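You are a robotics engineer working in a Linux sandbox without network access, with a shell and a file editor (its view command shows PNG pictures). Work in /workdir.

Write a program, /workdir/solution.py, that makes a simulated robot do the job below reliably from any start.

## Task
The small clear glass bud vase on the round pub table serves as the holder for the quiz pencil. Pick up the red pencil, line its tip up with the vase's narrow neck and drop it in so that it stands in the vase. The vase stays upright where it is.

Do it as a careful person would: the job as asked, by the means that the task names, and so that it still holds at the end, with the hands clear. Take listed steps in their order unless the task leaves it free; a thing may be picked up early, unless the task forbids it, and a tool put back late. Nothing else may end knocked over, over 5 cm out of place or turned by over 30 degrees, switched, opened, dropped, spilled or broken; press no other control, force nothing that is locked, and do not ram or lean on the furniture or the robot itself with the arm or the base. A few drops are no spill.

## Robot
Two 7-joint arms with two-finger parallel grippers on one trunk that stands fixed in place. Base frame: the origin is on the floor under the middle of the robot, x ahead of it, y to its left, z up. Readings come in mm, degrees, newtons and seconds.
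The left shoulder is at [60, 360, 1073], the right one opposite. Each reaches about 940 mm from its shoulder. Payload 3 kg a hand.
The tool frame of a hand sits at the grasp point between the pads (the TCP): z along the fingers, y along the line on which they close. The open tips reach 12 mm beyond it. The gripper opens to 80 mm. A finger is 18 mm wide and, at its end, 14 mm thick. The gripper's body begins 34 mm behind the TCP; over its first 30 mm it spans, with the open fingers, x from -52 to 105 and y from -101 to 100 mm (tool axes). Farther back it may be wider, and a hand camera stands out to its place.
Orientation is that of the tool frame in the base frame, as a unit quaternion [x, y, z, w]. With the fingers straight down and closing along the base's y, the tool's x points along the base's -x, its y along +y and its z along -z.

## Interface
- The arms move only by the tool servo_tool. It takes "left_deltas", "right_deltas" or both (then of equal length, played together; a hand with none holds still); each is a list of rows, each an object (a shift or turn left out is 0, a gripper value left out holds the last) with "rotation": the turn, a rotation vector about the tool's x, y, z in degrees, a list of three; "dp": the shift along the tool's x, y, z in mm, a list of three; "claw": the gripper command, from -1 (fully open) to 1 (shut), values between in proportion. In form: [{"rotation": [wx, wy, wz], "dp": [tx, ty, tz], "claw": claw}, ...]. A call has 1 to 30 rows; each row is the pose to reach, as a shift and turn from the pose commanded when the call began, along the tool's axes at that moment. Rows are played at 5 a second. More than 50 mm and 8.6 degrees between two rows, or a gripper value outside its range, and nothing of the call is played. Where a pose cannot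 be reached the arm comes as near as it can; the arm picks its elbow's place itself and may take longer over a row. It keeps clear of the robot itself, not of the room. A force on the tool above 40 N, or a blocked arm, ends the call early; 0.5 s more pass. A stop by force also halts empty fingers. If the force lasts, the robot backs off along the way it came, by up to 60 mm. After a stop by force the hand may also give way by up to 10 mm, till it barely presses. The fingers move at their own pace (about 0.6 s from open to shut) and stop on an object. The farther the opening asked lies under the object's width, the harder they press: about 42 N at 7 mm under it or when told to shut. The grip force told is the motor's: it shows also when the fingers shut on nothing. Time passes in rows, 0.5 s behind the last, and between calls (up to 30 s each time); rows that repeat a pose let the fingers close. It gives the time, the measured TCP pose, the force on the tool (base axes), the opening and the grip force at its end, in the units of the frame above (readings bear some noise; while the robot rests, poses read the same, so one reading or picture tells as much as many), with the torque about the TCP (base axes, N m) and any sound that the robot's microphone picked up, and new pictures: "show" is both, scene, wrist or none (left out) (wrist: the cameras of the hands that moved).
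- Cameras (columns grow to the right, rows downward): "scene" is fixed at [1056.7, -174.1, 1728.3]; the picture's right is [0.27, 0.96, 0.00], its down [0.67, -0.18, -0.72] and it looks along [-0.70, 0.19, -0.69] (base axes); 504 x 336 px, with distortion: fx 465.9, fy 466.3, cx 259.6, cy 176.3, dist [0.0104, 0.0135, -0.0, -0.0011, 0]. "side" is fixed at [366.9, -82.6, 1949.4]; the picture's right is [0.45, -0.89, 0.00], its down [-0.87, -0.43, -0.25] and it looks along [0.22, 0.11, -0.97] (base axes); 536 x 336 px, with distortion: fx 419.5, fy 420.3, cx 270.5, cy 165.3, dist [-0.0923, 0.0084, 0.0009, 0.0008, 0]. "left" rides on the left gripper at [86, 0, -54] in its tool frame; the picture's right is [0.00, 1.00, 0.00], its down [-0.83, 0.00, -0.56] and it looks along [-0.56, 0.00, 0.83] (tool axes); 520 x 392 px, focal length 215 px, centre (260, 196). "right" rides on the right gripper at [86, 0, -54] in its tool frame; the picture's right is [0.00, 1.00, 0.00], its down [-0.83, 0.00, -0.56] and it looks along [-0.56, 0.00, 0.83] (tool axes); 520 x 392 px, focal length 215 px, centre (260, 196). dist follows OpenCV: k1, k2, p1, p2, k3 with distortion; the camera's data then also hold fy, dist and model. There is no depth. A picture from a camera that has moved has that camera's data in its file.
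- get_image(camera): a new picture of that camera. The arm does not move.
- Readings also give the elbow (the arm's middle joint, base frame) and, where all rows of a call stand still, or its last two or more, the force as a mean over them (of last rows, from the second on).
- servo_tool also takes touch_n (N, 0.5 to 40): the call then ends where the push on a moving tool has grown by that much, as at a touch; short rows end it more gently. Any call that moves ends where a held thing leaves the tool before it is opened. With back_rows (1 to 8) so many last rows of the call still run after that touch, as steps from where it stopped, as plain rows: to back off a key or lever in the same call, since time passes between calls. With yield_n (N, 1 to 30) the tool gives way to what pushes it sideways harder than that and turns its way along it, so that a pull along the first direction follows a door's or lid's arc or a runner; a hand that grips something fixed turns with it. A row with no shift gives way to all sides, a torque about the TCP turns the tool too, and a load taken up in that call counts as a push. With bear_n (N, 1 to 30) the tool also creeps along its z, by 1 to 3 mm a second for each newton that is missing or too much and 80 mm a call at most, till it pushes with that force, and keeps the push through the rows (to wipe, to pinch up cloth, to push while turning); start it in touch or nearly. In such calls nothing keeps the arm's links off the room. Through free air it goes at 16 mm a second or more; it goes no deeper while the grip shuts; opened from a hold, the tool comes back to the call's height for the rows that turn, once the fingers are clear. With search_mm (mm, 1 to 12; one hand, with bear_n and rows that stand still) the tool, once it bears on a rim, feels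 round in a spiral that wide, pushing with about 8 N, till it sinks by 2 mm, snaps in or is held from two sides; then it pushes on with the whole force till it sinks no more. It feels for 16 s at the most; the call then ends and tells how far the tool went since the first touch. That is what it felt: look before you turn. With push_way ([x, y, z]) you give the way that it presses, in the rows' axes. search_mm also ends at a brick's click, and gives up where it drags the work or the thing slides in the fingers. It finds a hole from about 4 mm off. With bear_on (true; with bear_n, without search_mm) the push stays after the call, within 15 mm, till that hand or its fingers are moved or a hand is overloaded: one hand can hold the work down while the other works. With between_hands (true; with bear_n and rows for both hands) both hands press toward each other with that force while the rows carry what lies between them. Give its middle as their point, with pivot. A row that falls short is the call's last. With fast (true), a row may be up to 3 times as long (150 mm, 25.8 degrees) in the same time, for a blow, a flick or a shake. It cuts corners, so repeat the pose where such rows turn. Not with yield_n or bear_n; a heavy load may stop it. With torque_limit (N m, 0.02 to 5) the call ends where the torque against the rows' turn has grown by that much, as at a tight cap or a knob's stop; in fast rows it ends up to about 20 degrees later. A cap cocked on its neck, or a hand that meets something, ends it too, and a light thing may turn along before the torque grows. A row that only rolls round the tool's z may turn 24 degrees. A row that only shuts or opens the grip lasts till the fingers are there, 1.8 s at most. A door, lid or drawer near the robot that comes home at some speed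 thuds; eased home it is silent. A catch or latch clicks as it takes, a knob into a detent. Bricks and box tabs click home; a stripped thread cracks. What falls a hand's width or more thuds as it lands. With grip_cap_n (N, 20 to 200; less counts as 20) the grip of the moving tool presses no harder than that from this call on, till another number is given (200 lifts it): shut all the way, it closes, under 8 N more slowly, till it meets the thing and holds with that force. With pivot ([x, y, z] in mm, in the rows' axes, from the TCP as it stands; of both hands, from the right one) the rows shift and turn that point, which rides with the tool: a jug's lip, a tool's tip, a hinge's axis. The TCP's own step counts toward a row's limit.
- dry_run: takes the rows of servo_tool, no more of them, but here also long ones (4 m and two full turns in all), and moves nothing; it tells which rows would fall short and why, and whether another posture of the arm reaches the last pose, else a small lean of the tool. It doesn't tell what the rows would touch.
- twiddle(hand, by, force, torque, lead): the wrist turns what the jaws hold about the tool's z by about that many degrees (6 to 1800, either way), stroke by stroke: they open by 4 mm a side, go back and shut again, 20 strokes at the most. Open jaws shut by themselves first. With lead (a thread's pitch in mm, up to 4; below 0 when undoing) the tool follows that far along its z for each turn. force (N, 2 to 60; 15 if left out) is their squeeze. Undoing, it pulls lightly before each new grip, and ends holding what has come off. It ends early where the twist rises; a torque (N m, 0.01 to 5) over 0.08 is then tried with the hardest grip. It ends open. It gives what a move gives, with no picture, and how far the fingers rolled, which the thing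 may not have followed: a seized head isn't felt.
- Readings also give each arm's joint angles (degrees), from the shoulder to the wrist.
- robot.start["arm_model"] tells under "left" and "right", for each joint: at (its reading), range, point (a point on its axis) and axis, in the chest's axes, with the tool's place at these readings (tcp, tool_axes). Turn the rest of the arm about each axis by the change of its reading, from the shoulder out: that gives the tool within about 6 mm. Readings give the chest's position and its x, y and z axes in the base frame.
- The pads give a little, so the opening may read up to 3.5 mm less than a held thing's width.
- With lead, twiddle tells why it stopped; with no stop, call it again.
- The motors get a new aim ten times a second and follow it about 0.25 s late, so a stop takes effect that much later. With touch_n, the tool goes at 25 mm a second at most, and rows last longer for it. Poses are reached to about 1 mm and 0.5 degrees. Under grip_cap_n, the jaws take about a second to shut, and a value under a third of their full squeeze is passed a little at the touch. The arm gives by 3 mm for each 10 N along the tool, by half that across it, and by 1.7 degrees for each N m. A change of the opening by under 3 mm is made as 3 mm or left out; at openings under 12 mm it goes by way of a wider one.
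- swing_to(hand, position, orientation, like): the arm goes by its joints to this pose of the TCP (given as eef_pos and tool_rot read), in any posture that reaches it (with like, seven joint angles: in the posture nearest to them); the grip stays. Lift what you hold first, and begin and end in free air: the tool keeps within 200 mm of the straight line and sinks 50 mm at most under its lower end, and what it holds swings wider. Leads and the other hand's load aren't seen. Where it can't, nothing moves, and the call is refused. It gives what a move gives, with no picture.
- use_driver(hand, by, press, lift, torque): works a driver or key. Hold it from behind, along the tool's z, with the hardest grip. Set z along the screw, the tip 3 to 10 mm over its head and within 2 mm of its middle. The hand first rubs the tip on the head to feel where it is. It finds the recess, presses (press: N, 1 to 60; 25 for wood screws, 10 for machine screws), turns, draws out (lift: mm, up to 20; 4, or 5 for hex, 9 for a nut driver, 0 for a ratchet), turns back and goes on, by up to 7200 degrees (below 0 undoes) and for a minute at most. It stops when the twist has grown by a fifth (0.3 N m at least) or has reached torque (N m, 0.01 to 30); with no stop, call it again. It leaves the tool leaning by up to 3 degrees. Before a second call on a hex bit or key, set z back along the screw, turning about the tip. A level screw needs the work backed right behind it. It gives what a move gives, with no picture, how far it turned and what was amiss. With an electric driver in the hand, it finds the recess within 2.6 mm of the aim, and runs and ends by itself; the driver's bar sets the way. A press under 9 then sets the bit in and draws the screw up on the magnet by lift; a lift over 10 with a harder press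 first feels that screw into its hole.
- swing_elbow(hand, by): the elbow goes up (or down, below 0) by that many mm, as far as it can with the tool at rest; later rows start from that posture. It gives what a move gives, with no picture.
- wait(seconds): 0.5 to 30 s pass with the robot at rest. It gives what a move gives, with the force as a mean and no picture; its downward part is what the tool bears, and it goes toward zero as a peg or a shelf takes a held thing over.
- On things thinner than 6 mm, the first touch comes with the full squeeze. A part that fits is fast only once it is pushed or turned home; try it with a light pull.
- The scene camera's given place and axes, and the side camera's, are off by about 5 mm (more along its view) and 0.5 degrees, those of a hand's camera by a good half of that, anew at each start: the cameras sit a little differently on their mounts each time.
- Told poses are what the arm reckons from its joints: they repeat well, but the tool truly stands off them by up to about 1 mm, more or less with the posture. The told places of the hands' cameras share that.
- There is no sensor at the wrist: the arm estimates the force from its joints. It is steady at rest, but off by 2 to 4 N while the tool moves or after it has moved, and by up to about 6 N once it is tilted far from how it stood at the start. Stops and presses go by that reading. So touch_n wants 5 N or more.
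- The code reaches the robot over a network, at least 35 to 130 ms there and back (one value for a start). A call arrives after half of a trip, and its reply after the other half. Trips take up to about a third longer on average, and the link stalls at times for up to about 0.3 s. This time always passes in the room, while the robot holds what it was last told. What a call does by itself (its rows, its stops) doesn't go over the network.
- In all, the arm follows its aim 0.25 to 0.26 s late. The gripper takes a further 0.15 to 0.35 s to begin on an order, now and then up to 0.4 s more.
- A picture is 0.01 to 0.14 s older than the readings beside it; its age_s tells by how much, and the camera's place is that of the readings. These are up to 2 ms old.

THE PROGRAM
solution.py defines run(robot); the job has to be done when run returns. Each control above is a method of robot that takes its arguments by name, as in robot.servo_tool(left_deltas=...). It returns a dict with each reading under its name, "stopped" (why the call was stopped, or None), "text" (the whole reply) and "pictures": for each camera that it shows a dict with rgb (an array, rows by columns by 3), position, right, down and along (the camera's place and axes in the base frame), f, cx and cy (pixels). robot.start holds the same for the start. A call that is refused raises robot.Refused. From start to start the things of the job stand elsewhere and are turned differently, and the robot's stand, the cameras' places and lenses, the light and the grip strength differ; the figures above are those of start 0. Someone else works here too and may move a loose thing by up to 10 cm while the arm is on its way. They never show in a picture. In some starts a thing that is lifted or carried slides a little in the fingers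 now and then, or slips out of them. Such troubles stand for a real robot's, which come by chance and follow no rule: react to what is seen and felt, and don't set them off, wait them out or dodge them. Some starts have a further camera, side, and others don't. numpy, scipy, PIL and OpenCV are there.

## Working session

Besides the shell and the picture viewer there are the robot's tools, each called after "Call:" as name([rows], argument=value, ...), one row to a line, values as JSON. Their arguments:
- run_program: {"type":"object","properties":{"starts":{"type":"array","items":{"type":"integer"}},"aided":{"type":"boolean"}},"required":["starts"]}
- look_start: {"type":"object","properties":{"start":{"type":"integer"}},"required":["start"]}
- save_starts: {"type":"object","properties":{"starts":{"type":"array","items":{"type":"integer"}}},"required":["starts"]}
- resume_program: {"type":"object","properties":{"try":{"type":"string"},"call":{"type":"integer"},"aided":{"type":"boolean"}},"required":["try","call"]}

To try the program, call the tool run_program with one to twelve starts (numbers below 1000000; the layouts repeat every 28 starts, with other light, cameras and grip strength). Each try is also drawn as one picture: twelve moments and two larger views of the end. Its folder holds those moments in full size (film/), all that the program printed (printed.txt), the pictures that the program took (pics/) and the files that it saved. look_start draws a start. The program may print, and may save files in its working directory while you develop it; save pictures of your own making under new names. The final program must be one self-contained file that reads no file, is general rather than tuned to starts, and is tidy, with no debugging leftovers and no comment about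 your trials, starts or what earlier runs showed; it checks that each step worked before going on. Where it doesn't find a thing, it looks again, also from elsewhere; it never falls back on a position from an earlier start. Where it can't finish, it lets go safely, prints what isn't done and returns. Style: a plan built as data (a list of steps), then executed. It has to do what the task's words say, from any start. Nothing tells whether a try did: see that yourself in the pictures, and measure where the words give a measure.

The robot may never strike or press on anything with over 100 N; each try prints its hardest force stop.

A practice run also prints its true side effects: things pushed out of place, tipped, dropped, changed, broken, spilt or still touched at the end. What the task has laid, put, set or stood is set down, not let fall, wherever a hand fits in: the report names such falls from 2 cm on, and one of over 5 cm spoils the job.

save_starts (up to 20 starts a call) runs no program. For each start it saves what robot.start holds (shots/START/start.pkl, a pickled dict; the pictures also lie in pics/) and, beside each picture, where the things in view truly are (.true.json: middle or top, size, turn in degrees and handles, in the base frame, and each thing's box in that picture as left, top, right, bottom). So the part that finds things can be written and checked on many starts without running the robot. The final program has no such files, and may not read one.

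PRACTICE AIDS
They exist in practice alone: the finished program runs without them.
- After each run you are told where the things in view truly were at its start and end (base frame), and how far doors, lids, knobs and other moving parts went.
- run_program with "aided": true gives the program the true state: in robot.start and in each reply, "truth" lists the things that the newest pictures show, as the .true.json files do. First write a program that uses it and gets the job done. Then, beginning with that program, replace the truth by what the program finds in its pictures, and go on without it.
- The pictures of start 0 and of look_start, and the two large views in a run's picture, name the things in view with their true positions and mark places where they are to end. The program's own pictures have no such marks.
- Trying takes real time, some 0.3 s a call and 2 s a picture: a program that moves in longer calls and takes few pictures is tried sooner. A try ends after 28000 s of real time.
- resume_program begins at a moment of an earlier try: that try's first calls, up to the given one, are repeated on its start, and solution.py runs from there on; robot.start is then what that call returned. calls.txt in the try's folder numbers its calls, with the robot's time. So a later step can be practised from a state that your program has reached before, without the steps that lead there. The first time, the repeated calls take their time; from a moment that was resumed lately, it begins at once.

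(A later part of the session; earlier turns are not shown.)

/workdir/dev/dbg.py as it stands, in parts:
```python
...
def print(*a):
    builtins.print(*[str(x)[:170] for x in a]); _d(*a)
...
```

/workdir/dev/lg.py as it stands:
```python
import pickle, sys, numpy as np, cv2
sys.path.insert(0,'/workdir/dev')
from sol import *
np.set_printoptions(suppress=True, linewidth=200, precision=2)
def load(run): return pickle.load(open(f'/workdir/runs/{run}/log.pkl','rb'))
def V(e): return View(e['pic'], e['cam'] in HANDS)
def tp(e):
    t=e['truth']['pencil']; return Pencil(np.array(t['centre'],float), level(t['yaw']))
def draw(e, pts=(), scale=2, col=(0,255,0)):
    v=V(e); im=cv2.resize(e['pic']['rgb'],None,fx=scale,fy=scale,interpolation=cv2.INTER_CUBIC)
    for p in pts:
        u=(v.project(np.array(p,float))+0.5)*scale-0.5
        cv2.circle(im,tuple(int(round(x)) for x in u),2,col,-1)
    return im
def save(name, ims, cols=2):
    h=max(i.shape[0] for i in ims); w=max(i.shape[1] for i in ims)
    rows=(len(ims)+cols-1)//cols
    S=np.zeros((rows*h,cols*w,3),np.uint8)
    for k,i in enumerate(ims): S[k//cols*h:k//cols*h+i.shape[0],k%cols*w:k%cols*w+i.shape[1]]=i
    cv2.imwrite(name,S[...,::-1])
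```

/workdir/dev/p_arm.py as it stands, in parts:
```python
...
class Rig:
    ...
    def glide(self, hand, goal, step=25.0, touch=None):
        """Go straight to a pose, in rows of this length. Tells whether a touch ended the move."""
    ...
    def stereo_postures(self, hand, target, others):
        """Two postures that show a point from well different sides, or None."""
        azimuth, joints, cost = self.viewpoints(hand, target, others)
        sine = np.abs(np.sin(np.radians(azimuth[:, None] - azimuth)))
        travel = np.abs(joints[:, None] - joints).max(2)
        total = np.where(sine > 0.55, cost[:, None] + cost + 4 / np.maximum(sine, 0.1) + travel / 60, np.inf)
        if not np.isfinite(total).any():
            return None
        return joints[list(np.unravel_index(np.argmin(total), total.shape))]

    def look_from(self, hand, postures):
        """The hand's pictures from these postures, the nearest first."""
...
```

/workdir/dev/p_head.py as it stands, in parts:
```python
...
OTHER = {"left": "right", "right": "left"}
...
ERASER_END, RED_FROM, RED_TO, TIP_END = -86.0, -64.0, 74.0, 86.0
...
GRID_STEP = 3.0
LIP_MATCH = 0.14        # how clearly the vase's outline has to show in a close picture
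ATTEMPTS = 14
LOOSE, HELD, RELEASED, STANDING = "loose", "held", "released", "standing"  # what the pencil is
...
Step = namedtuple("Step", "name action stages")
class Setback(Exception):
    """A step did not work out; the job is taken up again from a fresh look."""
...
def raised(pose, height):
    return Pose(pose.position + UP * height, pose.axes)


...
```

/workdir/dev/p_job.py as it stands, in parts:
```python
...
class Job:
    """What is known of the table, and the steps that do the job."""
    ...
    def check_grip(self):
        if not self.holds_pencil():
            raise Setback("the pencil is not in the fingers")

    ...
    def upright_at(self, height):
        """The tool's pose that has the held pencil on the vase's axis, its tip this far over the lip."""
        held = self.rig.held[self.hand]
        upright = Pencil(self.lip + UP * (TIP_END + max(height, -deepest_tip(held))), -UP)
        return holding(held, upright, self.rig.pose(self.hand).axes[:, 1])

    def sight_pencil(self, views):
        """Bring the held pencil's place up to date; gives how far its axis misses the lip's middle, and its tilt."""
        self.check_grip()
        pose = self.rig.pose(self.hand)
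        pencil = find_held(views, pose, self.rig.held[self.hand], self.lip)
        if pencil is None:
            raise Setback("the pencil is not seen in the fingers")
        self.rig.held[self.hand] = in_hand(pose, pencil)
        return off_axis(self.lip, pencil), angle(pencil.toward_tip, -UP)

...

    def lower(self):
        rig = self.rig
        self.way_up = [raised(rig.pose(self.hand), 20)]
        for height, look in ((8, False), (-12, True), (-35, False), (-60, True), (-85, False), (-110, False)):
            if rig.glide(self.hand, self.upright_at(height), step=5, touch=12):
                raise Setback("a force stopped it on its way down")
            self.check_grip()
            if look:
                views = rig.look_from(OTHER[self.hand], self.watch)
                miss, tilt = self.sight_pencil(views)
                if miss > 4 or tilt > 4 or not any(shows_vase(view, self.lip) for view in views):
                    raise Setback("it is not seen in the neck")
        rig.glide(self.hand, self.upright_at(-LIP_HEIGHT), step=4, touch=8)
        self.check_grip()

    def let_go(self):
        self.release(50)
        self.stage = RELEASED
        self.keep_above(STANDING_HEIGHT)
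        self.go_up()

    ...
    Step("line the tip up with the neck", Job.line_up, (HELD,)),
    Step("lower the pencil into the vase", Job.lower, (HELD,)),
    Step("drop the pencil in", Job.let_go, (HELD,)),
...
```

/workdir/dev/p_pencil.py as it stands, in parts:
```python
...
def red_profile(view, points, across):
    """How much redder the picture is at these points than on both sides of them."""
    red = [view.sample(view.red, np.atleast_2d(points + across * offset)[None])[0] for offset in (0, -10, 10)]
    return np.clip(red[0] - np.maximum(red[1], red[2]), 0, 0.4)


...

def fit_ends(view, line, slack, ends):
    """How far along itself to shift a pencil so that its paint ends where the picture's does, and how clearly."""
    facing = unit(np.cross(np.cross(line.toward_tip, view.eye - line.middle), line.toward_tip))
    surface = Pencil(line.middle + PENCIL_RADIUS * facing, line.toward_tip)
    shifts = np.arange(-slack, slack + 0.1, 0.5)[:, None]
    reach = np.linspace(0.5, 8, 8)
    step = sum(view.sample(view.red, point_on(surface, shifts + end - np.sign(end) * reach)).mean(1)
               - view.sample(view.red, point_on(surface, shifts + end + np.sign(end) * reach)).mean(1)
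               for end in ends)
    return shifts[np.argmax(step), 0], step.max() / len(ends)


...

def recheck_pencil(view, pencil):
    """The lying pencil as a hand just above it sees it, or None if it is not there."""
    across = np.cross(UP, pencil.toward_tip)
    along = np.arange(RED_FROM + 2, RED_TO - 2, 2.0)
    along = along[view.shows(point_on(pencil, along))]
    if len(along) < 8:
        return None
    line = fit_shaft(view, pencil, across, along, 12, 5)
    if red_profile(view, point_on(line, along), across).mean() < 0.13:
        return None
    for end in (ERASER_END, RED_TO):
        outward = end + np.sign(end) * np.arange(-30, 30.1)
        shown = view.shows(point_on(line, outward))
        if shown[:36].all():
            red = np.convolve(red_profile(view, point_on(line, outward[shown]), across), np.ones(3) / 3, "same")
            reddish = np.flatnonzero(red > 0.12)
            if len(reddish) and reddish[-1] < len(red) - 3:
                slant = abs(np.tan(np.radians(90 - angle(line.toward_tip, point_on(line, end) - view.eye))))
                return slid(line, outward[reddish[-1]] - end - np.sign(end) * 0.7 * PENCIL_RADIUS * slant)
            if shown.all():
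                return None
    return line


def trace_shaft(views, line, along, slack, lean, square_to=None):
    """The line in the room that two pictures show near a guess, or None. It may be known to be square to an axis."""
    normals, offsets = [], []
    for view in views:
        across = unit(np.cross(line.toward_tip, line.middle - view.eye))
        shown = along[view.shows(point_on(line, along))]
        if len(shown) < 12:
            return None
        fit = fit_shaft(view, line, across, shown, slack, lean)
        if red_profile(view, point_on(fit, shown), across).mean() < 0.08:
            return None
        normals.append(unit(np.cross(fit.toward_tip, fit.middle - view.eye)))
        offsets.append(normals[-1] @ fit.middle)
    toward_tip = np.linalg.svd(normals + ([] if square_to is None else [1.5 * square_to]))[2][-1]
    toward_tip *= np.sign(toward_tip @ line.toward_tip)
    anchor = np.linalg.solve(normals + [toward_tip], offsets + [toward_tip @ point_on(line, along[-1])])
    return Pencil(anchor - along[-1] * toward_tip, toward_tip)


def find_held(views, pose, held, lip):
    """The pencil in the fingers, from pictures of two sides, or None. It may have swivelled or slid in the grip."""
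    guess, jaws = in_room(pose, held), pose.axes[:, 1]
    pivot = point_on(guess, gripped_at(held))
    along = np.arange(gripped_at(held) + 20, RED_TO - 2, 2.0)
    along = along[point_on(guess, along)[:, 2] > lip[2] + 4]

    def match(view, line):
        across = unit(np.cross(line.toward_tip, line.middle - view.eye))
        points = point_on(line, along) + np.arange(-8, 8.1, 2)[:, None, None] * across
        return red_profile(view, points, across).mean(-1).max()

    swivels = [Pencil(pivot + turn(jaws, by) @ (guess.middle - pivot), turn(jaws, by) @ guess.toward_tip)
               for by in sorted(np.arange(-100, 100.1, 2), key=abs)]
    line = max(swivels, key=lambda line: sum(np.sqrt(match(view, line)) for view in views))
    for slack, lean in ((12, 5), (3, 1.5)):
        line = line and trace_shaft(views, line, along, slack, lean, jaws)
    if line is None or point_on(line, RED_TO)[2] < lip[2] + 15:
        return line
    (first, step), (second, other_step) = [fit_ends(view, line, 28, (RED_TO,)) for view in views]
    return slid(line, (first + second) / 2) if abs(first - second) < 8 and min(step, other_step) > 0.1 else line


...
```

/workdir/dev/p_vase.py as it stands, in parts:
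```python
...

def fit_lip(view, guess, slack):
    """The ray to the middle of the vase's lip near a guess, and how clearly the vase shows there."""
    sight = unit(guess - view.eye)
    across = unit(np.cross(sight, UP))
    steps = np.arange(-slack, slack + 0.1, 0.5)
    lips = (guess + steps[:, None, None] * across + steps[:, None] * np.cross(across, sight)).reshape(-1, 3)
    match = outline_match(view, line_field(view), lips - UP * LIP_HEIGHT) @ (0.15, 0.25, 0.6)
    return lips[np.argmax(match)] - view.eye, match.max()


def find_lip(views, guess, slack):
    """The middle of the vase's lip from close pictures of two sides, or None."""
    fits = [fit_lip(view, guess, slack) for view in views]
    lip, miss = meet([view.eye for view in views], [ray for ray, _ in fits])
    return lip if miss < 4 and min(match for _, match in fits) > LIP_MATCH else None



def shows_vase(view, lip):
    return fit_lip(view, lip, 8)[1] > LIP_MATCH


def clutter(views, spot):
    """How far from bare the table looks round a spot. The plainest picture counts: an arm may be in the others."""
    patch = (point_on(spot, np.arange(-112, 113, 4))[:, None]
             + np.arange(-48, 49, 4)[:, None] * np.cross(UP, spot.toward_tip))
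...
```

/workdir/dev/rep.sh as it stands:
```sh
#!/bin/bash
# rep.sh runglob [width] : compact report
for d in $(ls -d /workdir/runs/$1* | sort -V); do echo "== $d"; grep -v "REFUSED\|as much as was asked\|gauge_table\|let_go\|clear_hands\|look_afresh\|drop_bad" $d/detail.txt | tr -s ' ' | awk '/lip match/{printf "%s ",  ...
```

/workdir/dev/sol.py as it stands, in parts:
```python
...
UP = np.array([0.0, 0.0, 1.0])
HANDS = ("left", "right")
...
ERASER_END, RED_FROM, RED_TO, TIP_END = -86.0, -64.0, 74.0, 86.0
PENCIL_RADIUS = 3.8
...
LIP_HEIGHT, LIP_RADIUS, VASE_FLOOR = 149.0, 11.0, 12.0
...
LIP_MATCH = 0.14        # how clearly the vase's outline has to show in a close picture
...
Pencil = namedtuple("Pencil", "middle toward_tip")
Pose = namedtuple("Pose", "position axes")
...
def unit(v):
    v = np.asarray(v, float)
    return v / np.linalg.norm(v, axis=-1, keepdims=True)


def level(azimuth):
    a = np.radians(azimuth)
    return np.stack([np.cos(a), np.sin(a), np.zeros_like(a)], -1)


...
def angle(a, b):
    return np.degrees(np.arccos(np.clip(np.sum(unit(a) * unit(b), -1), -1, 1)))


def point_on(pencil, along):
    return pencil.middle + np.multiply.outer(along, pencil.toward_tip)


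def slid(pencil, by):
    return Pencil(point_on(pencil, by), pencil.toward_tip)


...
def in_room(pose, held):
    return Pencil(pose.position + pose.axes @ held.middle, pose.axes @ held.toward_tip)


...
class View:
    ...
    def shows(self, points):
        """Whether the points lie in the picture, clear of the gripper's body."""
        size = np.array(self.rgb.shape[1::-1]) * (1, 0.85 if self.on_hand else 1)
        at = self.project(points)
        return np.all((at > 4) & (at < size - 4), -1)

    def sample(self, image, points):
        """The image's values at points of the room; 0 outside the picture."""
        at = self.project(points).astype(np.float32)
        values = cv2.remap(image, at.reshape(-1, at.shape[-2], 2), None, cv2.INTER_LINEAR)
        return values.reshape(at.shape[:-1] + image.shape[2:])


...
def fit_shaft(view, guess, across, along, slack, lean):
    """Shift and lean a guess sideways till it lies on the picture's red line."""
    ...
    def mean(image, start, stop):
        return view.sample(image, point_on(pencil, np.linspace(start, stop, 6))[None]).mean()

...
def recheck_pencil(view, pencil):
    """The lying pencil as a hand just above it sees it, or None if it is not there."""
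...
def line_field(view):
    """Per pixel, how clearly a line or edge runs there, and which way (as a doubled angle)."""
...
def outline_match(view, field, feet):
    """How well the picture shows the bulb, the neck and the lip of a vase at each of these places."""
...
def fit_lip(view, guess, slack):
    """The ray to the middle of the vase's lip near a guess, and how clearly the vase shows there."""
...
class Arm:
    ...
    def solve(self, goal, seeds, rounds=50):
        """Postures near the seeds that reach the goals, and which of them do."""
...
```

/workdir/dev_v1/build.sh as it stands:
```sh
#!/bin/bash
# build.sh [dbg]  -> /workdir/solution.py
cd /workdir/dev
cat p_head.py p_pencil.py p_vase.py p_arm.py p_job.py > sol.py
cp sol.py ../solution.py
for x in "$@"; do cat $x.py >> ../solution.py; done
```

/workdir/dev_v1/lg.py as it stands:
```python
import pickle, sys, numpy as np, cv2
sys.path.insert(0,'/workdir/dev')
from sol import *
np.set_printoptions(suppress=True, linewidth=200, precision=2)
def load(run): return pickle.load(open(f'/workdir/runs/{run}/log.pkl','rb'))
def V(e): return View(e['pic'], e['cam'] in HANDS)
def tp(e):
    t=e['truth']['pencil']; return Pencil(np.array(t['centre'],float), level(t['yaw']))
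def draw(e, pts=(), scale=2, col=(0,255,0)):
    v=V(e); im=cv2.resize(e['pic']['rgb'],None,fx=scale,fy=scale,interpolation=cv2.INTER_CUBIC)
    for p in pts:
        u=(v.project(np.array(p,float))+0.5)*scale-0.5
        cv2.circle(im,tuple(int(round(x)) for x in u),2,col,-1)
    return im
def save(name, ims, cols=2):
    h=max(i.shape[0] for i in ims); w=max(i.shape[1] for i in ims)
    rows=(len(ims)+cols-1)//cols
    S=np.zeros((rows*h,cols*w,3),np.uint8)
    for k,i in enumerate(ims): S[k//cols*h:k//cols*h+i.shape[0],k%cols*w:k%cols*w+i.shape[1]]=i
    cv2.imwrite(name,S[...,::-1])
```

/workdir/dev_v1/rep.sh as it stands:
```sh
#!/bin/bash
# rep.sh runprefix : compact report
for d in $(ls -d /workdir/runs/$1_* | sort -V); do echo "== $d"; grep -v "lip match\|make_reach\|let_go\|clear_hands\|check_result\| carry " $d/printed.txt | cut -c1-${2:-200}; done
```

```bash
cd /workdir/dev
cat > t8.py <<'EOF'
from lg import *
import glob,os
def items(pats,steps=('line_up',)):
    for d in [d for p in pats for d in sorted(glob.glob(f'/workdir/runs/{p}*'))]:
        run=os.path.basename(d)
        for e in load(run):
            if e['step'] in steps and e['cam'] in HANDS and e['hand'] and e['cam']!=e['hand'] and e['held'] and 'pencil' in e.get('fresh',[]):
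                T=e['truth']; lip=np.array([*T['bud vase']['centre'][:2],1215.]); h=e['hand']
                pose=Pose(np.array(e['now'][h+'_eef_pos']),Rotation.from_quat(e['now'][h+'_tool_rot']).as_matrix())
                p=in_room(pose,Pencil(*e['held'])); c=np.array(T['pencil']['centre'],float)
                if angle(p.toward_tip,-UP)>3 or abs(T['pencil']['tilt']-90)>2 or np.hypot(*(c-lip)[:2])>10: continue
                yield run,e,V(e),lip,Pencil(c,-UP)
def pencil_off(v,p,lip):
    across=unit(np.cross(UP,lip-v.eye)); along=np.arange(-40,72,2.); along=along[v.shows(point_on(p,along))&(point_on(p,along)[:,2]>1219)]
    f=fit_shaft(v,p,across,along,12,5); f=fit_shaft(v,f,across,along,3,1.5)
    return (f.middle-p.middle)@across, np.degrees(f.toward_tip@across)
if __name__=='__main__':
    R=[]
    for run,e,v,lip,p in items(sys.argv[1:]):
        across=unit(np.cross(UP,lip-v.eye)); sight=unit(lip-v.eye); up=np.cross(sight,across)
        po,tilt=pencil_off(v,p,lip)
        steps=np.arange(-10,10.1,.5); lips=(lip+steps[:,None,None]*across+steps[:,None]*up).reshape(-1,3)
        parts=outline_match(v,line_field(v),lips-UP*149).reshape(41,41,3)
        o=[steps[np.unravel_index(np.argmax(parts@w),(41,41))[0]]-po for w in((.15,.25,.6),(0,0,1),(0,.5,.5),(.33,.33,.33),(0,1,0))]
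        R.append((run,e['n'],np.linalg.norm(lip-v.eye),po,tilt,*o))
    for run in sorted(set(r[0] for r in R)):
        A=np.array([r[2:] for r in R if r[0]==run]); print(run,'d',A[:2,0].round(),'tilt',A[:2,2].round(1),'lip-pencil',A[:,3].round(1))
    A=np.array([r[5:] for r in R]); print('rms',np.sqrt((A**2).mean(0)),'median',np.median(abs(A),0),'p90',np.percentile(abs(A),90,0))
EOF
python3 t8.py 008 009
```

```text
008_start1 d [350. 294.] tilt [0.5 0.3] lip-pencil [-1.4 -0.3 -0.8 -2. ]
008_start3 d [205. 246.] tilt [0.6 0.5] lip-pencil [-0.6 -0.1  0.3 -0.1]
008_start4 d [294. 246.] tilt [ 1.7 -0.5] lip-pencil [ 0.2 -0.1  0.7  0.8 -0.7  0.2  1.2 -0.6]
008_start5 d [208. 207.] tilt [0.8 0. ] lip-pencil [0.2 0.1]
008_start6 d [286. 292.] tilt [-0.1  0.5] lip-pencil [-0.2  0.6 -0.1 -0.3 -0.2 -0. ]
009_start10 d [294. 247.] tilt [0.1 0.5] lip-pencil [ 0.5  1.3  0.9 -2.2 -0.7  1.3  1.5 -0.2  0.6  1.2  0.5  2.4  1.1 -0.4]
009_start2 d [206. 204.] tilt [ 0.3 -0.5] lip-pencil [-2.  -1.3 -1.5 -2.7 -1.7 -0.8 -1.  -2.9 -1.4 -1.9]
009_start4 d [291. 243.] tilt [ 1.3 -0.3] lip-pencil [ 0.9 -0.5 -0.   1.3  0.7  1.5  0.5 -0.2  1.   0.7]
009_start7 d [296. 245.] tilt [-0.3 -0.8] lip-pencil [-1.  -0.8 -0.7 -0.5]
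009_start8 d [205. 209.] tilt [-0.5 -0.1] lip-pencil [-0.6  1.3  1.6 -0.5 -0.4  1.3]
009_start9 d [288. 243.] tilt [ 0.1 -0.1] lip-pencil [-0.5  0.7  1.6  0.4]
rms [1.09 1.61 1.01 0.95 2.47] median [0.72 1.08 0.73 0.75 1.04] p90 [1.74 2.99 1.58 1.47 1.99]
```

```bash
cd /workdir/dev; cat > t9.py <<'EOF'
from t8 import *
ims=[]; cnt={}
for run,e,v,lip,p in items(sys.argv[1:]):
    cnt[run]=cnt.get(run,0)+1
    if cnt[run] not in(3,4): continue
    across=unit(np.cross(UP,lip-v.eye)); po,tilt=pencil_off(v,p,lip); ray,m=fit_lip(v,lip,10); lo=(v.eye+ray-lip)@across
    k=4; s=np.arange(70,-150,-1/k)[:,None,None]; t=np.arange(-20,20,1/k)[None,:,None]
    im=(255*(v.sample(v.rgb,lip+s*UP+t*across)/255).clip(0,1)**.7).astype(np.uint8).copy()
    x=int((20+(p.middle-lip)@across+po)*k); cv2.line(im,(x,0),(x,25),(0,255,0),1)
    x=int((20+lo)*k); cv2.line(im,(x,270),(x,290),(0,255,255),1); cv2.line(im,(x,440),(x,460),(0,255,255),1)
    x=int((20+po)*k); cv2.line(im,(x,292),(x,302),(255,0,255),1); cv2.line(im,(x,462),(x,472),(255,0,255),1)
    ims.append(im)
save('a.png',ims,len(ims))
EOF
python3 t9.py 009_start2 009_start10 009_start4 009_start8 009_start9
```

```text
(no output)
```

View /workdir/dev/a.png

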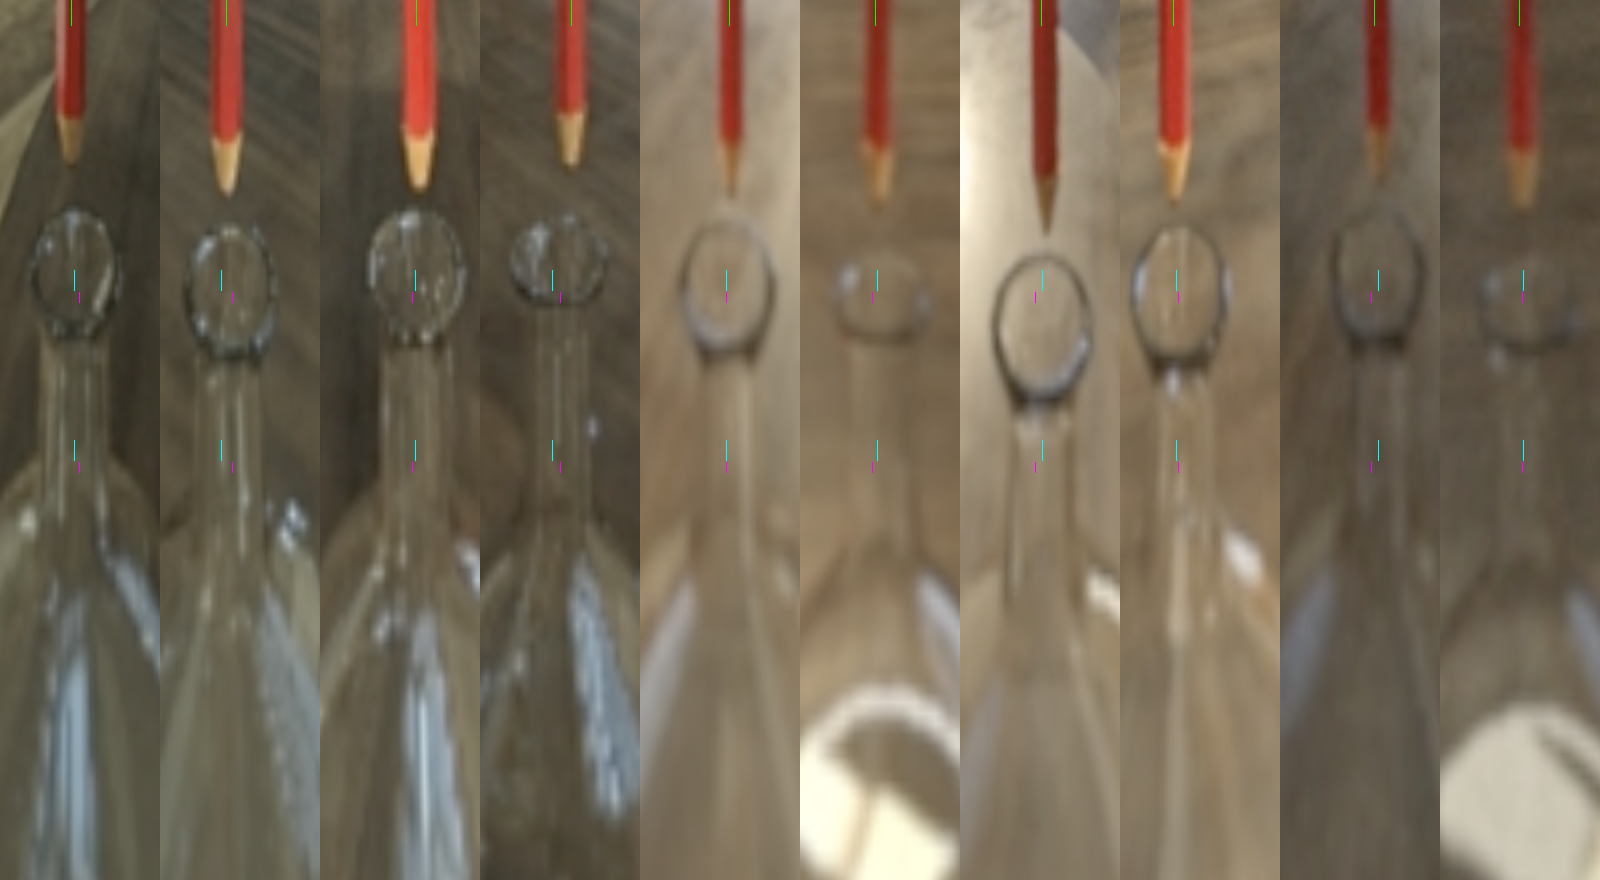

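```bash
cd /workdir/dev; cat > t10.py <<'EOF'
from t8 import *
import sol
def strip(v,img,lip,across,top,bot,half=22,k=2):
    s=np.arange(top,bot,-1/k)[:,None,None]; t=np.arange(-half,half+.01,1/k)[None,:,None]
    return v.sample(img,lip+s*UP+t*across)
def mirror(F,k=2,rng=8,w=28):
    c=F.shape[1]//2; sc=[]
    sh=np.arange(-rng,rng+1)
    for d in sh:
        A=F[:,c+d-w:c+d+w+1]; sc.append((A*A[:,::-1]).mean()/ (A*A).mean())
    sc=np.array(sc); i=np.clip(np.argmax(sc),1,len(sc)-2); a,b,cc=sc[i-1:i+2]
    return (sh[i]+np.clip(.5*(a-cc)/(a-2*b+cc),-1,1))/k, sc
def est(v,lip0):
    out={}
    across=unit(np.cross(UP,lip0-v.eye)); sight=unit(lip0-v.eye); up=np.cross(sight,across)
    steps=np.arange(-10,10.1,.5); lips=(lip0+steps[:,None,None]*across+steps[:,None]*up)
    f=line_field(v); parts=outline_match(v,f,lips.reshape(-1,3)-UP*149).reshape(41,41,3)
    for name,w in (('a',(.15,.25,.6)),('b',(.3,.35,.35))):
      for sg in (0.01,1,2,3,4):
        m=cv2.GaussianBlur((parts@w).astype(np.float32),(0,0),sg); i,j=np.unravel_index(np.argmax(m),m.shape); out[f'{name}{sg}']=steps[i]
        if name=='a' and sg==2: lip=lips[i,j]; base=steps[i]
    g=np.log(v.rgb.mean(2)+12); tanp=abs(sight[2])/np.hypot(*sight[:2]); top=12*tanp+3
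    for bot in (-20,-60,-90):
        S=strip(v,g,lip,across,top,bot); H=S-cv2.GaussianBlur(S,(0,0),8); H=np.tanh(H/(1.0*H.std()))
        o,s1=mirror(H); out[f'sg{bot}']=base+o
        E=np.abs(np.gradient(cv2.GaussianBlur(S,(0,0),1),axis=1)); E=np.tanh(E/(2*E.mean())); E=cv2.GaussianBlur(E,(0,0),1.5); E-=E.mean(1,keepdims=True)
        o,s2=mirror(E); out[f'en{bot}']=base+o
        G=np.gradient(cv2.GaussianBlur(S,(0,0),1.2),axis=1); G=np.tanh(G/(1.5*np.abs(G).mean()))
        c=G.shape[1]//2; s3=np.array([-(G[:,c+d-28:c+d+29]*G[:,c+d-28:c+d+29][:,::-1]).mean()/(G*G).mean() for d in range(-8,9)])
        out[f'gr{bot}']=base+(np.argmax(s3)-8)/2
        out[f'all{bot}']=base+(np.argmax(s1+s2+s3)-8)/2
    return out
R=[]
for run,e,v,lip,p in items(sys.argv[1:]):
    po,_=pencil_off(v,p,lip); o=est(v,lip); R.append({k:x-po for k,x in o.items()}); R[-1]['run']=run+str(np.round(v.eye/40))
for k in R[0]:
    if k=='run': continue
    A=np.array([r[k] for r in R]); G={}
    for r in R: G.setdefault(r['run'],[]).append(r[k])
    rep=np.sqrt(np.mean(np.concatenate([(np.array(g)-np.mean(g))**2 for g in G.values() if len(g)>1])))
    print(k,'rms %.2f max %.1f repeat %.2f'%(np.sqrt((A**2).mean()),abs(A).max(),rep))
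EOF
python3 t10.py 008 009
```

```text
a0.01 rms 1.09 max 2.9 repeat 0.50
a1 rms 1.03 max 2.7 repeat 0.43
a2 rms 0.89 max 2.0 repeat 0.40
a3 rms 0.80 max 2.0 repeat 0.38
a4 rms 0.78 max 2.0 repeat 0.38
b0.01 rms 0.97 max 2.4 repeat 0.54
b1 rms 0.87 max 1.9 repeat 0.41
b2 rms 0.84 max 1.9 repeat 0.41
b3 rms 0.79 max 1.6 repeat 0.41
b4 rms 0.82 max 1.6 repeat 0.42
sg-20 rms 1.14 max 3.5 repeat 0.78
en-20 rms 1.03 max 3.1 repeat 0.59
gr-20 rms 1.34 max 4.0 repeat 0.87
all-20 rms 0.96 max 2.7 repeat 0.54
sg-60 rms 0.94 max 2.4 repeat 0.49
en-60 rms 1.08 max 4.8 repeat 0.52
gr-60 rms 1.09 max 3.5 repeat 0.68
all-60 rms 0.95 max 2.4 repeat 0.47
sg-90 rms 1.16 max 3.1 repeat 0.68
en-90 rms 0.96 max 2.4 repeat 0.36
gr-90 rms 1.32 max 3.5 repeat 0.67
all-90 rms 1.11 max 2.7 repeat 0.71
```

```bash
cd /workdir/dev; python3 -c "
from lg import *
L=load('009_start10')
ims=[]
for e in L:
    if e['step']=='bring_into_reach' and e['cam']==e['hand'] and e['n']<24:
        p=Pencil(*e['pencil']); print(e['n'],e['cam'],p.middle,tp(e).middle, e['now'][e['cam']+'_eef_pos'],recheck_pencil(V(e),p).middle)
        ims.append(draw(e,point_on(tp(e),np.array([-86,-64,0,74,86.])),1))
save('a.png',ims,3)
"
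```

```text
15 left [ 744.82   99.63 1070.53] [ 747.  103. 1070.] [745.1, 98.5, 1109.6] [ 745.91  101.54 1070.53]
18 left [ 745.91  101.54 1070.53] [ 747.  103. 1070.] [745.6, 101.8, 1078.8] [ 744.95   80.55 1070.53]
21 left [ 744.95   80.55 1070.1 ] [ 747.  103. 1070.] [744.6, 79.7, 1078.9] [ 744.99   81.49 1070.1 ]
```

View /workdir/dev/a.png

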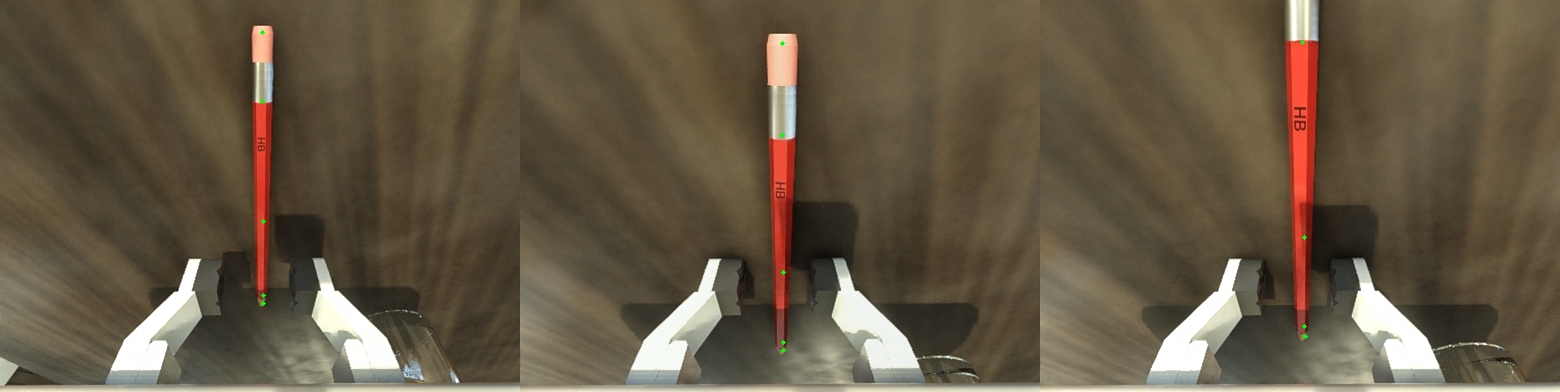

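```bash
cd /workdir/dev; python3 - <<'EOF'
s=open('p_pencil.py').read()
a=s.index('def recheck_pencil'); b=s.index('def trace_shaft')
s=s[:a]+'''def fit_eraser(view, line, across):
    """How far along itself to shift a pencil so that paint, ferrule and eraser lie as pictured, and how well they do."""
    shifts = np.arange(-24, 24.1, 0.5)[:, None]
    colour = np.log(cv2.GaussianBlur(view.rgb, (0, 0), 0.7) + 20)

    def points(start, stop):
        return point_on(near_side(view, line), shifts + np.linspace(start, stop, 10))

    def paint(start, stop):
        return np.minimum(red_profile(view, points(start, stop), across) / 0.3, 1).mean(1)

    def anything(start, stop):
        middle, *sides = [view.sample(colour, points(start, stop) + across * offset) for offset in (0, -9, 9)]
        return np.minimum(np.linalg.norm(middle - sides, axis=3).min(0) / 0.5, 1).mean(1)

    fit = (paint(RED_FROM + 1, RED_FROM + 11) - paint(RED_FROM - 11, RED_FROM - 1)
           + anything(ERASER_END + 1, ERASER_END + 9) - anything(ERASER_END - 11, ERASER_END - 3))
    return shifts[np.argmax(fit), 0], fit.max()


def recheck_pencil(view, pencil):
    """The lying pencil as a hand just above it sees it, or None if it is not there."""
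    across = np.cross(UP, pencil.toward_tip)
    along = np.arange(RED_FROM + 2, RED_TO - 2, 2.0)
    along = along[view.shows(point_on(pencil, along))]
    if len(along) < 8:
        return None
    line = fit_shaft(view, pencil, across, along, 12, 5)
    if red_profile(view, point_on(line, along), across).mean() < 0.13:
        return None
    if not view.shows(point_on(line, ERASER_END - 4)):
        return line
    shift, fit = fit_eraser(view, line, across)
    return slid(line, shift) if fit > 0.9 else None


'''+s[b:]
s=s.replace('''    facing = unit(np.cross(np.cross(line.toward_tip, view.eye - line.middle), line.toward_tip))
    surface = Pencil(line.middle + PENCIL_RADIUS * facing, line.toward_tip)
''','''    surface = near_side(view, line)
''')
s=s.replace('''def fit_ends(''','''def near_side(view, pencil):
    """The line of the pencil's surface that faces the camera."""
    facing = unit(np.cross(np.cross(pencil.toward_tip, view.eye - pencil.middle), pencil.toward_tip))
    return Pencil(pencil.middle + PENCIL_RADIUS * facing, pencil.toward_tip)


def fit_ends(''')
open('p_pencil.py','w').write(s)

s=open('p_vase.py').read()
a=s.index('def fit_lip'); b=s.index('def shows_vase')
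s=s[:a]+'''def fit_lip(view, guess, slack):
    """The ray to the middle of the vase's lip near a guess, and how clearly the vase shows there."""
    sight = unit(guess - view.eye)
    across = unit(np.cross(sight, UP))
    steps = np.arange(-slack, slack + 0.1, 0.5)
    lips = (guess + steps[:, None, None] * across + steps[:, None] * np.cross(across, sight)).reshape(-1, 3)
    match = outline_match(view, line_field(view), lips - UP * LIP_HEIGHT) @ (0.2, 0.3, 0.5)
    smooth = cv2.GaussianBlur(match.reshape(len(steps), -1), (0, 0), 3)  # the glass shows as several lines
    return unit(lips[np.argmax(smooth)] - view.eye), smooth.max()


def find_lip(views, guess, slack):
    """The middle of the vase's lip from close pictures of two sides, or None.

    Like the held pencil, it is placed by its sideways bearings alone, so that both share the camera's error.
    """
    rays, matches = zip(*[fit_lip(view, guess, slack) for view in views])
    normals = np.cross(rays, UP)[:, :2]
    place = np.linalg.solve(normals, [normal @ view.eye[:2] for normal, view in zip(normals, views)])
    heights = [view.eye[2] + ray[2] * np.linalg.norm(place - view.eye[:2]) / np.linalg.norm(ray[:2])
               for view, ray in zip(views, rays)]
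    return np.append(place, np.mean(heights)) if np.ptp(heights) < 14 and min(matches) > LIP_MATCH else None


'''+s[b:]
open('p_vase.py','w').write(s)
EOF
./build.sh dbg; cat > t11.py <<'EOF'
from lg import *
import glob,os,sol
def runs(pats): return [os.path.basename(d) for p in pats for d in sorted(glob.glob(f'/workdir/runs/{p}*'))]
fe=sol.fit_eraser; last=[0]
def f2(*a): r=fe(*a); last[0]=r[1]; return r
sol.fit_eraser=f2
if __name__=='__main__':
  for run in runs(sys.argv[1:]):
    out=[]
    for e in load(run):
        if e['step'] in('pick_up','make_reachable','bring_into_reach') and e['cam']==e['hand'] and e['now'][e['cam']+'_eef_pos'][2]<1125 and (run!='008_start2' or e['n']<60) and 'pencil' in e['fresh']:
            t=tp(e); p=Pencil(*e['pencil'])
            if np.linalg.norm(p.middle-t.middle)>30: continue
            p=Pencil(np.append(p.middle[:2],1069.8),p.toward_tip); last[0]=0; r=recheck_pencil(V(e),p)
            out.append(f"{'None' if r is None else round((r.middle-t.middle)@t.toward_tip,1)}({last[0]:.1f})")
    print(run,*out)
EOF
python3 t11.py 008 009
cat > t12.py <<'EOF'
from t11 import *
rng=np.random.default_rng(0); A={}
for run in runs(sys.argv[1:]):
    t=[];f=[];n=[]
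    for e in load(run):
        if e['cam'] not in HANDS or e['step']=='start' or 'bud vase' not in e['truth']: continue
        v=V(e); lip=np.array([*e['truth']['bud vase']['centre'][:2],1215.]); d=lip-v.eye
        if np.linalg.norm(d)>370 or angle(d,v.axes[2])>12: continue
        m=fit_lip(v,lip,8)[1]
        (n if e['step'] in('lower','check_result') else t).append(m)
        if len(f)<8:
            g=lip+level(np.array(rng.uniform(0,360)))*rng.uniform(45,100); f.append(fit_lip(v,g,14)[1])
    print(run,'true',np.percentile(t,[0,50]).round(3),'in neck',np.round(min(n),3) if n else '','false',np.percentile(f,[50,100]).round(3))
EOF
python3 t12.py 008_start[1356] 009
```

```text
008_start1 -2.8(1.1) None(0.7) -3.4(1.1) None(0.6)
008_start2 23.3(0.9) -2.2(1.7) -2.5(1.1) -2.5(1.9)
008_start3 -1.1(1.6) -1.6(1.8)
008_start4 2.8(1.4) 3.3(1.4)
008_start5 -12.1(1.8) 4.9(0.0) -1.8(1.8) -3.3(1.5)
008_start6 6.3(1.7) 8.8(1.4) -4.5(1.8) -5.5(1.8) -2.7(1.1) -5.7(1.3)
009_start10 -0.5(2.0) -0.0(1.9) -1.0(1.0) -0.8(1.9) -0.9(1.8) -0.2(1.9)
009_start2 1.4(1.8) 1.1(1.7)
009_start4 2.8(1.4) 4.1(1.1)
009_start7 4.0(1.6) 2.8(1.4)
009_start8 0.7(0.0) 7.6(0.0) -0.5(1.6) 1.7(1.2)
009_start9 -0.5(1.9) -1.3(1.8)
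008_start1 true [0.15 0.19] in neck 0.118 false [0.06 0.08]
008_start3 true [0.15 0.2 ] in neck 0.127 false [0.05 0.1 ]
008_start5 true [0.16 0.21] in neck 0.185 false [0.05 0.07]
008_start6 true [0.09 0.19] in neck 0.109 false [0.05 0.07]
009_start10 true [0.11 0.18] in neck 0.055 false [0.06 0.08]
009_start2 true [0.1  0.14] in neck 0.099 false [0.06 0.1 ]
009_start4 true [0.17 0.19] in neck 0.07 false [0.06 0.08]
009_start7 true [0.15 0.18] in neck 0.084 false [0.05 0.08]
009_start8 true [0.14 0.2 ] in neck 0.132 false [0.06 0.07]
009_start9 true [0.15 0.17] in neck 0.051 false [0.06 0.08]
```

```bash
cd /workdir/dev; python3 -c "
from t11 import *
ims=[]
for run,ks in (('008_start1',(0,1)),('008_start2',(0,)),('008_start5',(0,)),('009_start10',(2,)),('009_start4',(1,))):
    E=[e for e in load(run) if e['step'] in('pick_up','make_reachable','bring_into_reach') and e['cam']==e['hand'] and e['now'][e['cam']+'_eef_pos'][2]<1125 and 'pencil' in e['fresh'] and np.linalg.norm(np.subtract(e['pencil'][0],tp(e).middle))<30]
    for k in ks: e=E[k]; ims.append(draw(e,point_on(tp(e),np.array([-86,-64.]))+np.cross(UP,tp(e).toward_tip)*8,1))
save('a.png',ims,3)
"
```

```text
(no output)
```

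View /workdir/dev/a.png

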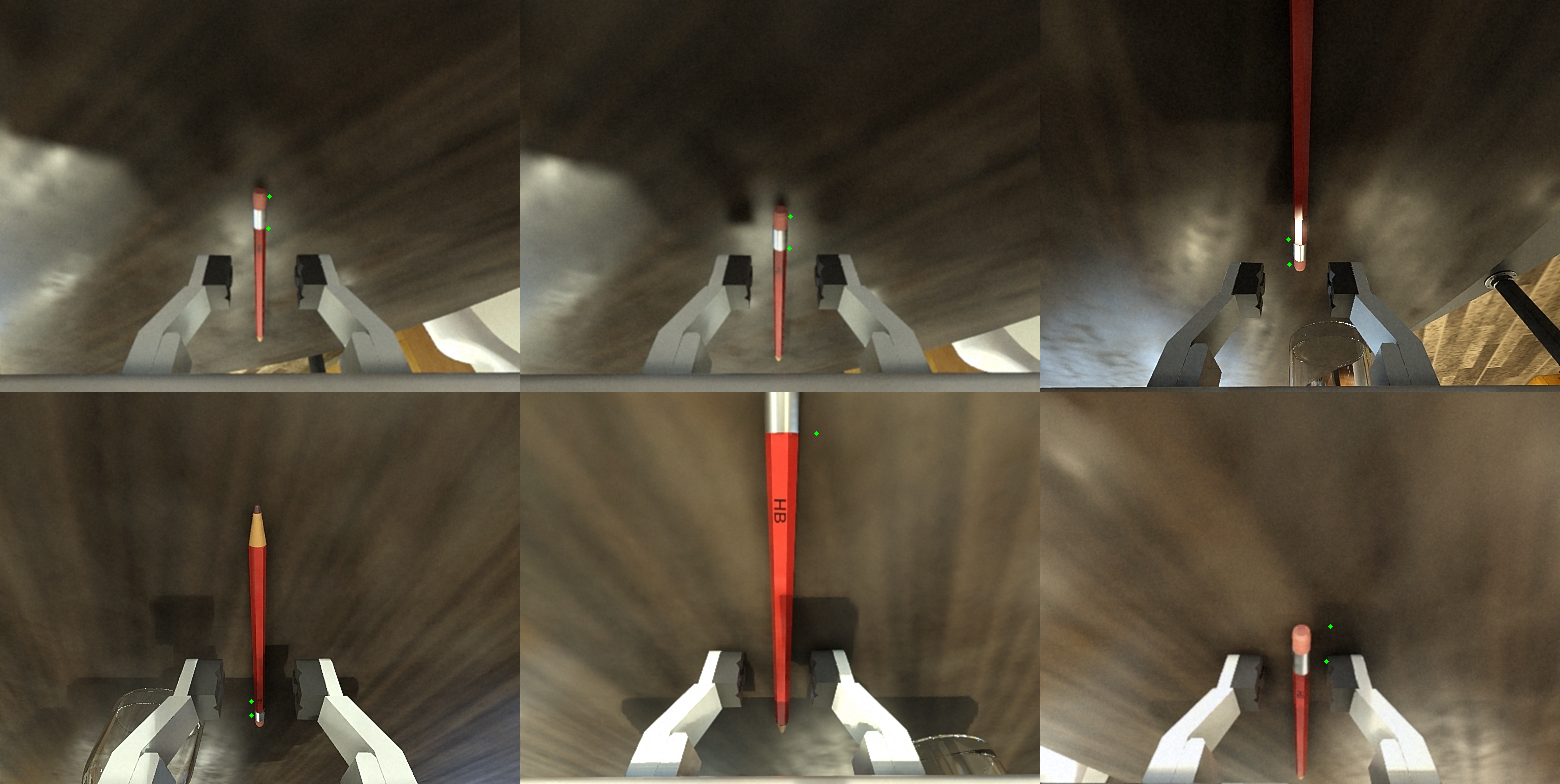

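```bash
cd /workdir/dev; python3 - <<'EOF'
s=open('p_pencil.py').read()
a=s.index('    def paint(start'); b=s.index('def recheck_pencil')
s=s[:a]+'''    def paint(start, stop):
        return np.minimum(red_profile(view, points(start, stop), across) / 0.25, 1)

    def anything(start, stop):
        """Redder or brighter than the table beside it: in glare only the one holds, and in shadow neither."""
        middle, *sides = [view.sample(colour, points(start, stop) + across * offset) for offset in (0, -9, 9)]
        return np.maximum(np.minimum((middle - sides).max(3).min(0) / 0.4, 1), paint(start, stop))

    fit = (paint(RED_FROM + 1, RED_FROM + 11) - paint(RED_FROM - 11, RED_FROM - 1)
           + 2 * anything(ERASER_END + 1, ERASER_END + 9) - 2 * anything(ERASER_END - 20, ERASER_END - 2)).mean(1)
    return shifts[np.argmax(fit), 0], fit.max()


'''+s[b:]
s=s.replace("if fit > 0.9 else None","if fit > 1.2 else None").replace("fit_ends(view, line, 28, (RED_TO,))","fit_ends(view, line, 60, (RED_TO,))")
open('p_pencil.py','w').write(s)
s=open('p_vase.py').read()
s=s.replace("""    return np.append(place, np.mean(heights)) if np.ptp(heights) < 14 and min(matches) > LIP_MATCH else None
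""","""    clear = min(matches) > LIP_MATCH - 0.02 and np.mean(matches) > LIP_MATCH + 0.02
    return np.append(place, np.mean(heights)) if clear and np.ptp(heights) < 14 else None
""")
open('p_vase.py','w').write(s)
s=open('p_head.py').read()
s=s.replace("LIP_MATCH = 0.14 ","LIP_MATCH = 0.09 ")
open('p_head.py','w').write(s)
s=open('p_arm.py').read()
s=s.replace("cost + 4 / np.maximum(sine, 0.1)","cost + 6 / np.maximum(sine, 0.1)")
open('p_arm.py','w').write(s)
s=open('p_job.py').read()
a=s.index('    def lower(self)'); b=s.index('    def let_go')
s=s[:a]+'''    def enter_neck(self):
        rig = self.rig
        self.way_up = [raised(rig.pose(self.hand), 20)]
        if any(rig.glide(self.hand, self.upright_at(height), step=3, touch=9) for height in (8, -12)):
            raise Setback("a force stopped the tip at the lip")
        miss, tilt = self.sight_pencil(rig.look_from(OTHER[self.hand], self.watch))
        if miss > 4 or tilt > 4:
            raise Setback("the tip is not seen inside the lip")

    def lower(self):
        for height in (-55, -100):
            self.feel_down(height)
        self.rig.glide(self.hand, self.upright_at(-LIP_HEIGHT), step=2, touch=8)  # a touch now is the vase's floor
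        self.check_grip()

'''+s[b:]
s=s.replace('''    def sight_pencil(''','''    def feel_down(self, height):
        """Lower the tip inside the neck; where it catches, lift it a little and try beside that place."""
        rig, middle = self.rig, self.lip
        for nudge in (np.zeros(3), *1.6 * level(np.array([0, 180, 60, 240, 120, 300]))):
            self.lip = middle + nudge
            tip = point_on(in_room(rig.pose(self.hand), rig.held[self.hand]), TIP_END)
            rig.glide(self.hand, self.upright_at(tip[2] - middle[2]))
            caught = rig.glide(self.hand, self.upright_at(height), step=1.5, touch=8)
            self.check_grip()
            if not caught:
                return
            rig.glide(self.hand, raised(rig.pose(self.hand), 5))
        raise Setback("the tip keeps catching in the neck")

    def sight_pencil(''')
s=s.replace('''    Step("lower the pencil into the vase"''','''    Step("put the tip inside the lip", Job.enter_neck, (HELD,)),
    Step("lower the pencil into the vase"''')
open('p_job.py','w').write(s)
EOF
./build.sh dbg; python3 t11.py 008 009
```

```text
008_start1 -3.3(2.3) -4.3(2.3) -3.4(2.3) -4.4(2.2)
008_start2 -3.2(1.9) -2.7(2.9) -2.5(2.1) -3.0(2.8)
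008_start3 -1.1(2.1) -2.6(2.7)
008_start4 1.8(2.3) 2.8(2.3)
008_start5 -13.1(2.8) 4.9(0.0) -2.3(2.6) -2.8(2.6)
008_start6 5.8(2.6) 9.8(2.3) -4.0(2.7) -5.0(2.6) None(1.1) 15.7(1.6)
009_start10 -0.0(2.9) -0.5(2.9) 14.5(2.0) -0.8(2.8) -1.4(2.8) -0.7(2.9)
009_start2 0.9(2.8) 1.1(2.7)
009_start4 1.8(2.5) 3.6(2.1)
009_start7 4.0(2.4) 2.3(2.4)
009_start8 0.7(0.0) 7.6(0.0) 0.5(2.5) 1.7(2.1)
009_start9 -0.5(2.9) -1.8(2.9)
```

```bash
cd /workdir/dev; python3 -c "
from t11 import *
ims=[]
for run,ks in (('008_start6',(4,5,0)),):
    E=[e for e in load(run) if e['step'] in('pick_up','make_reachable','bring_into_reach') and e['cam']==e['hand'] and e['now'][e['cam']+'_eef_pos'][2]<1125 and 'pencil' in e['fresh'] and np.linalg.norm(np.subtract(e['pencil'][0],tp(e).middle))<30]
    for k in ks: e=E[k]; ims.append(draw(e,point_on(tp(e),np.array([-86,-64.]))+np.cross(UP,tp(e).toward_tip)*8,2)[300:,320:720])
save('a.png',ims,3)
"
```

```text
(no output)
```

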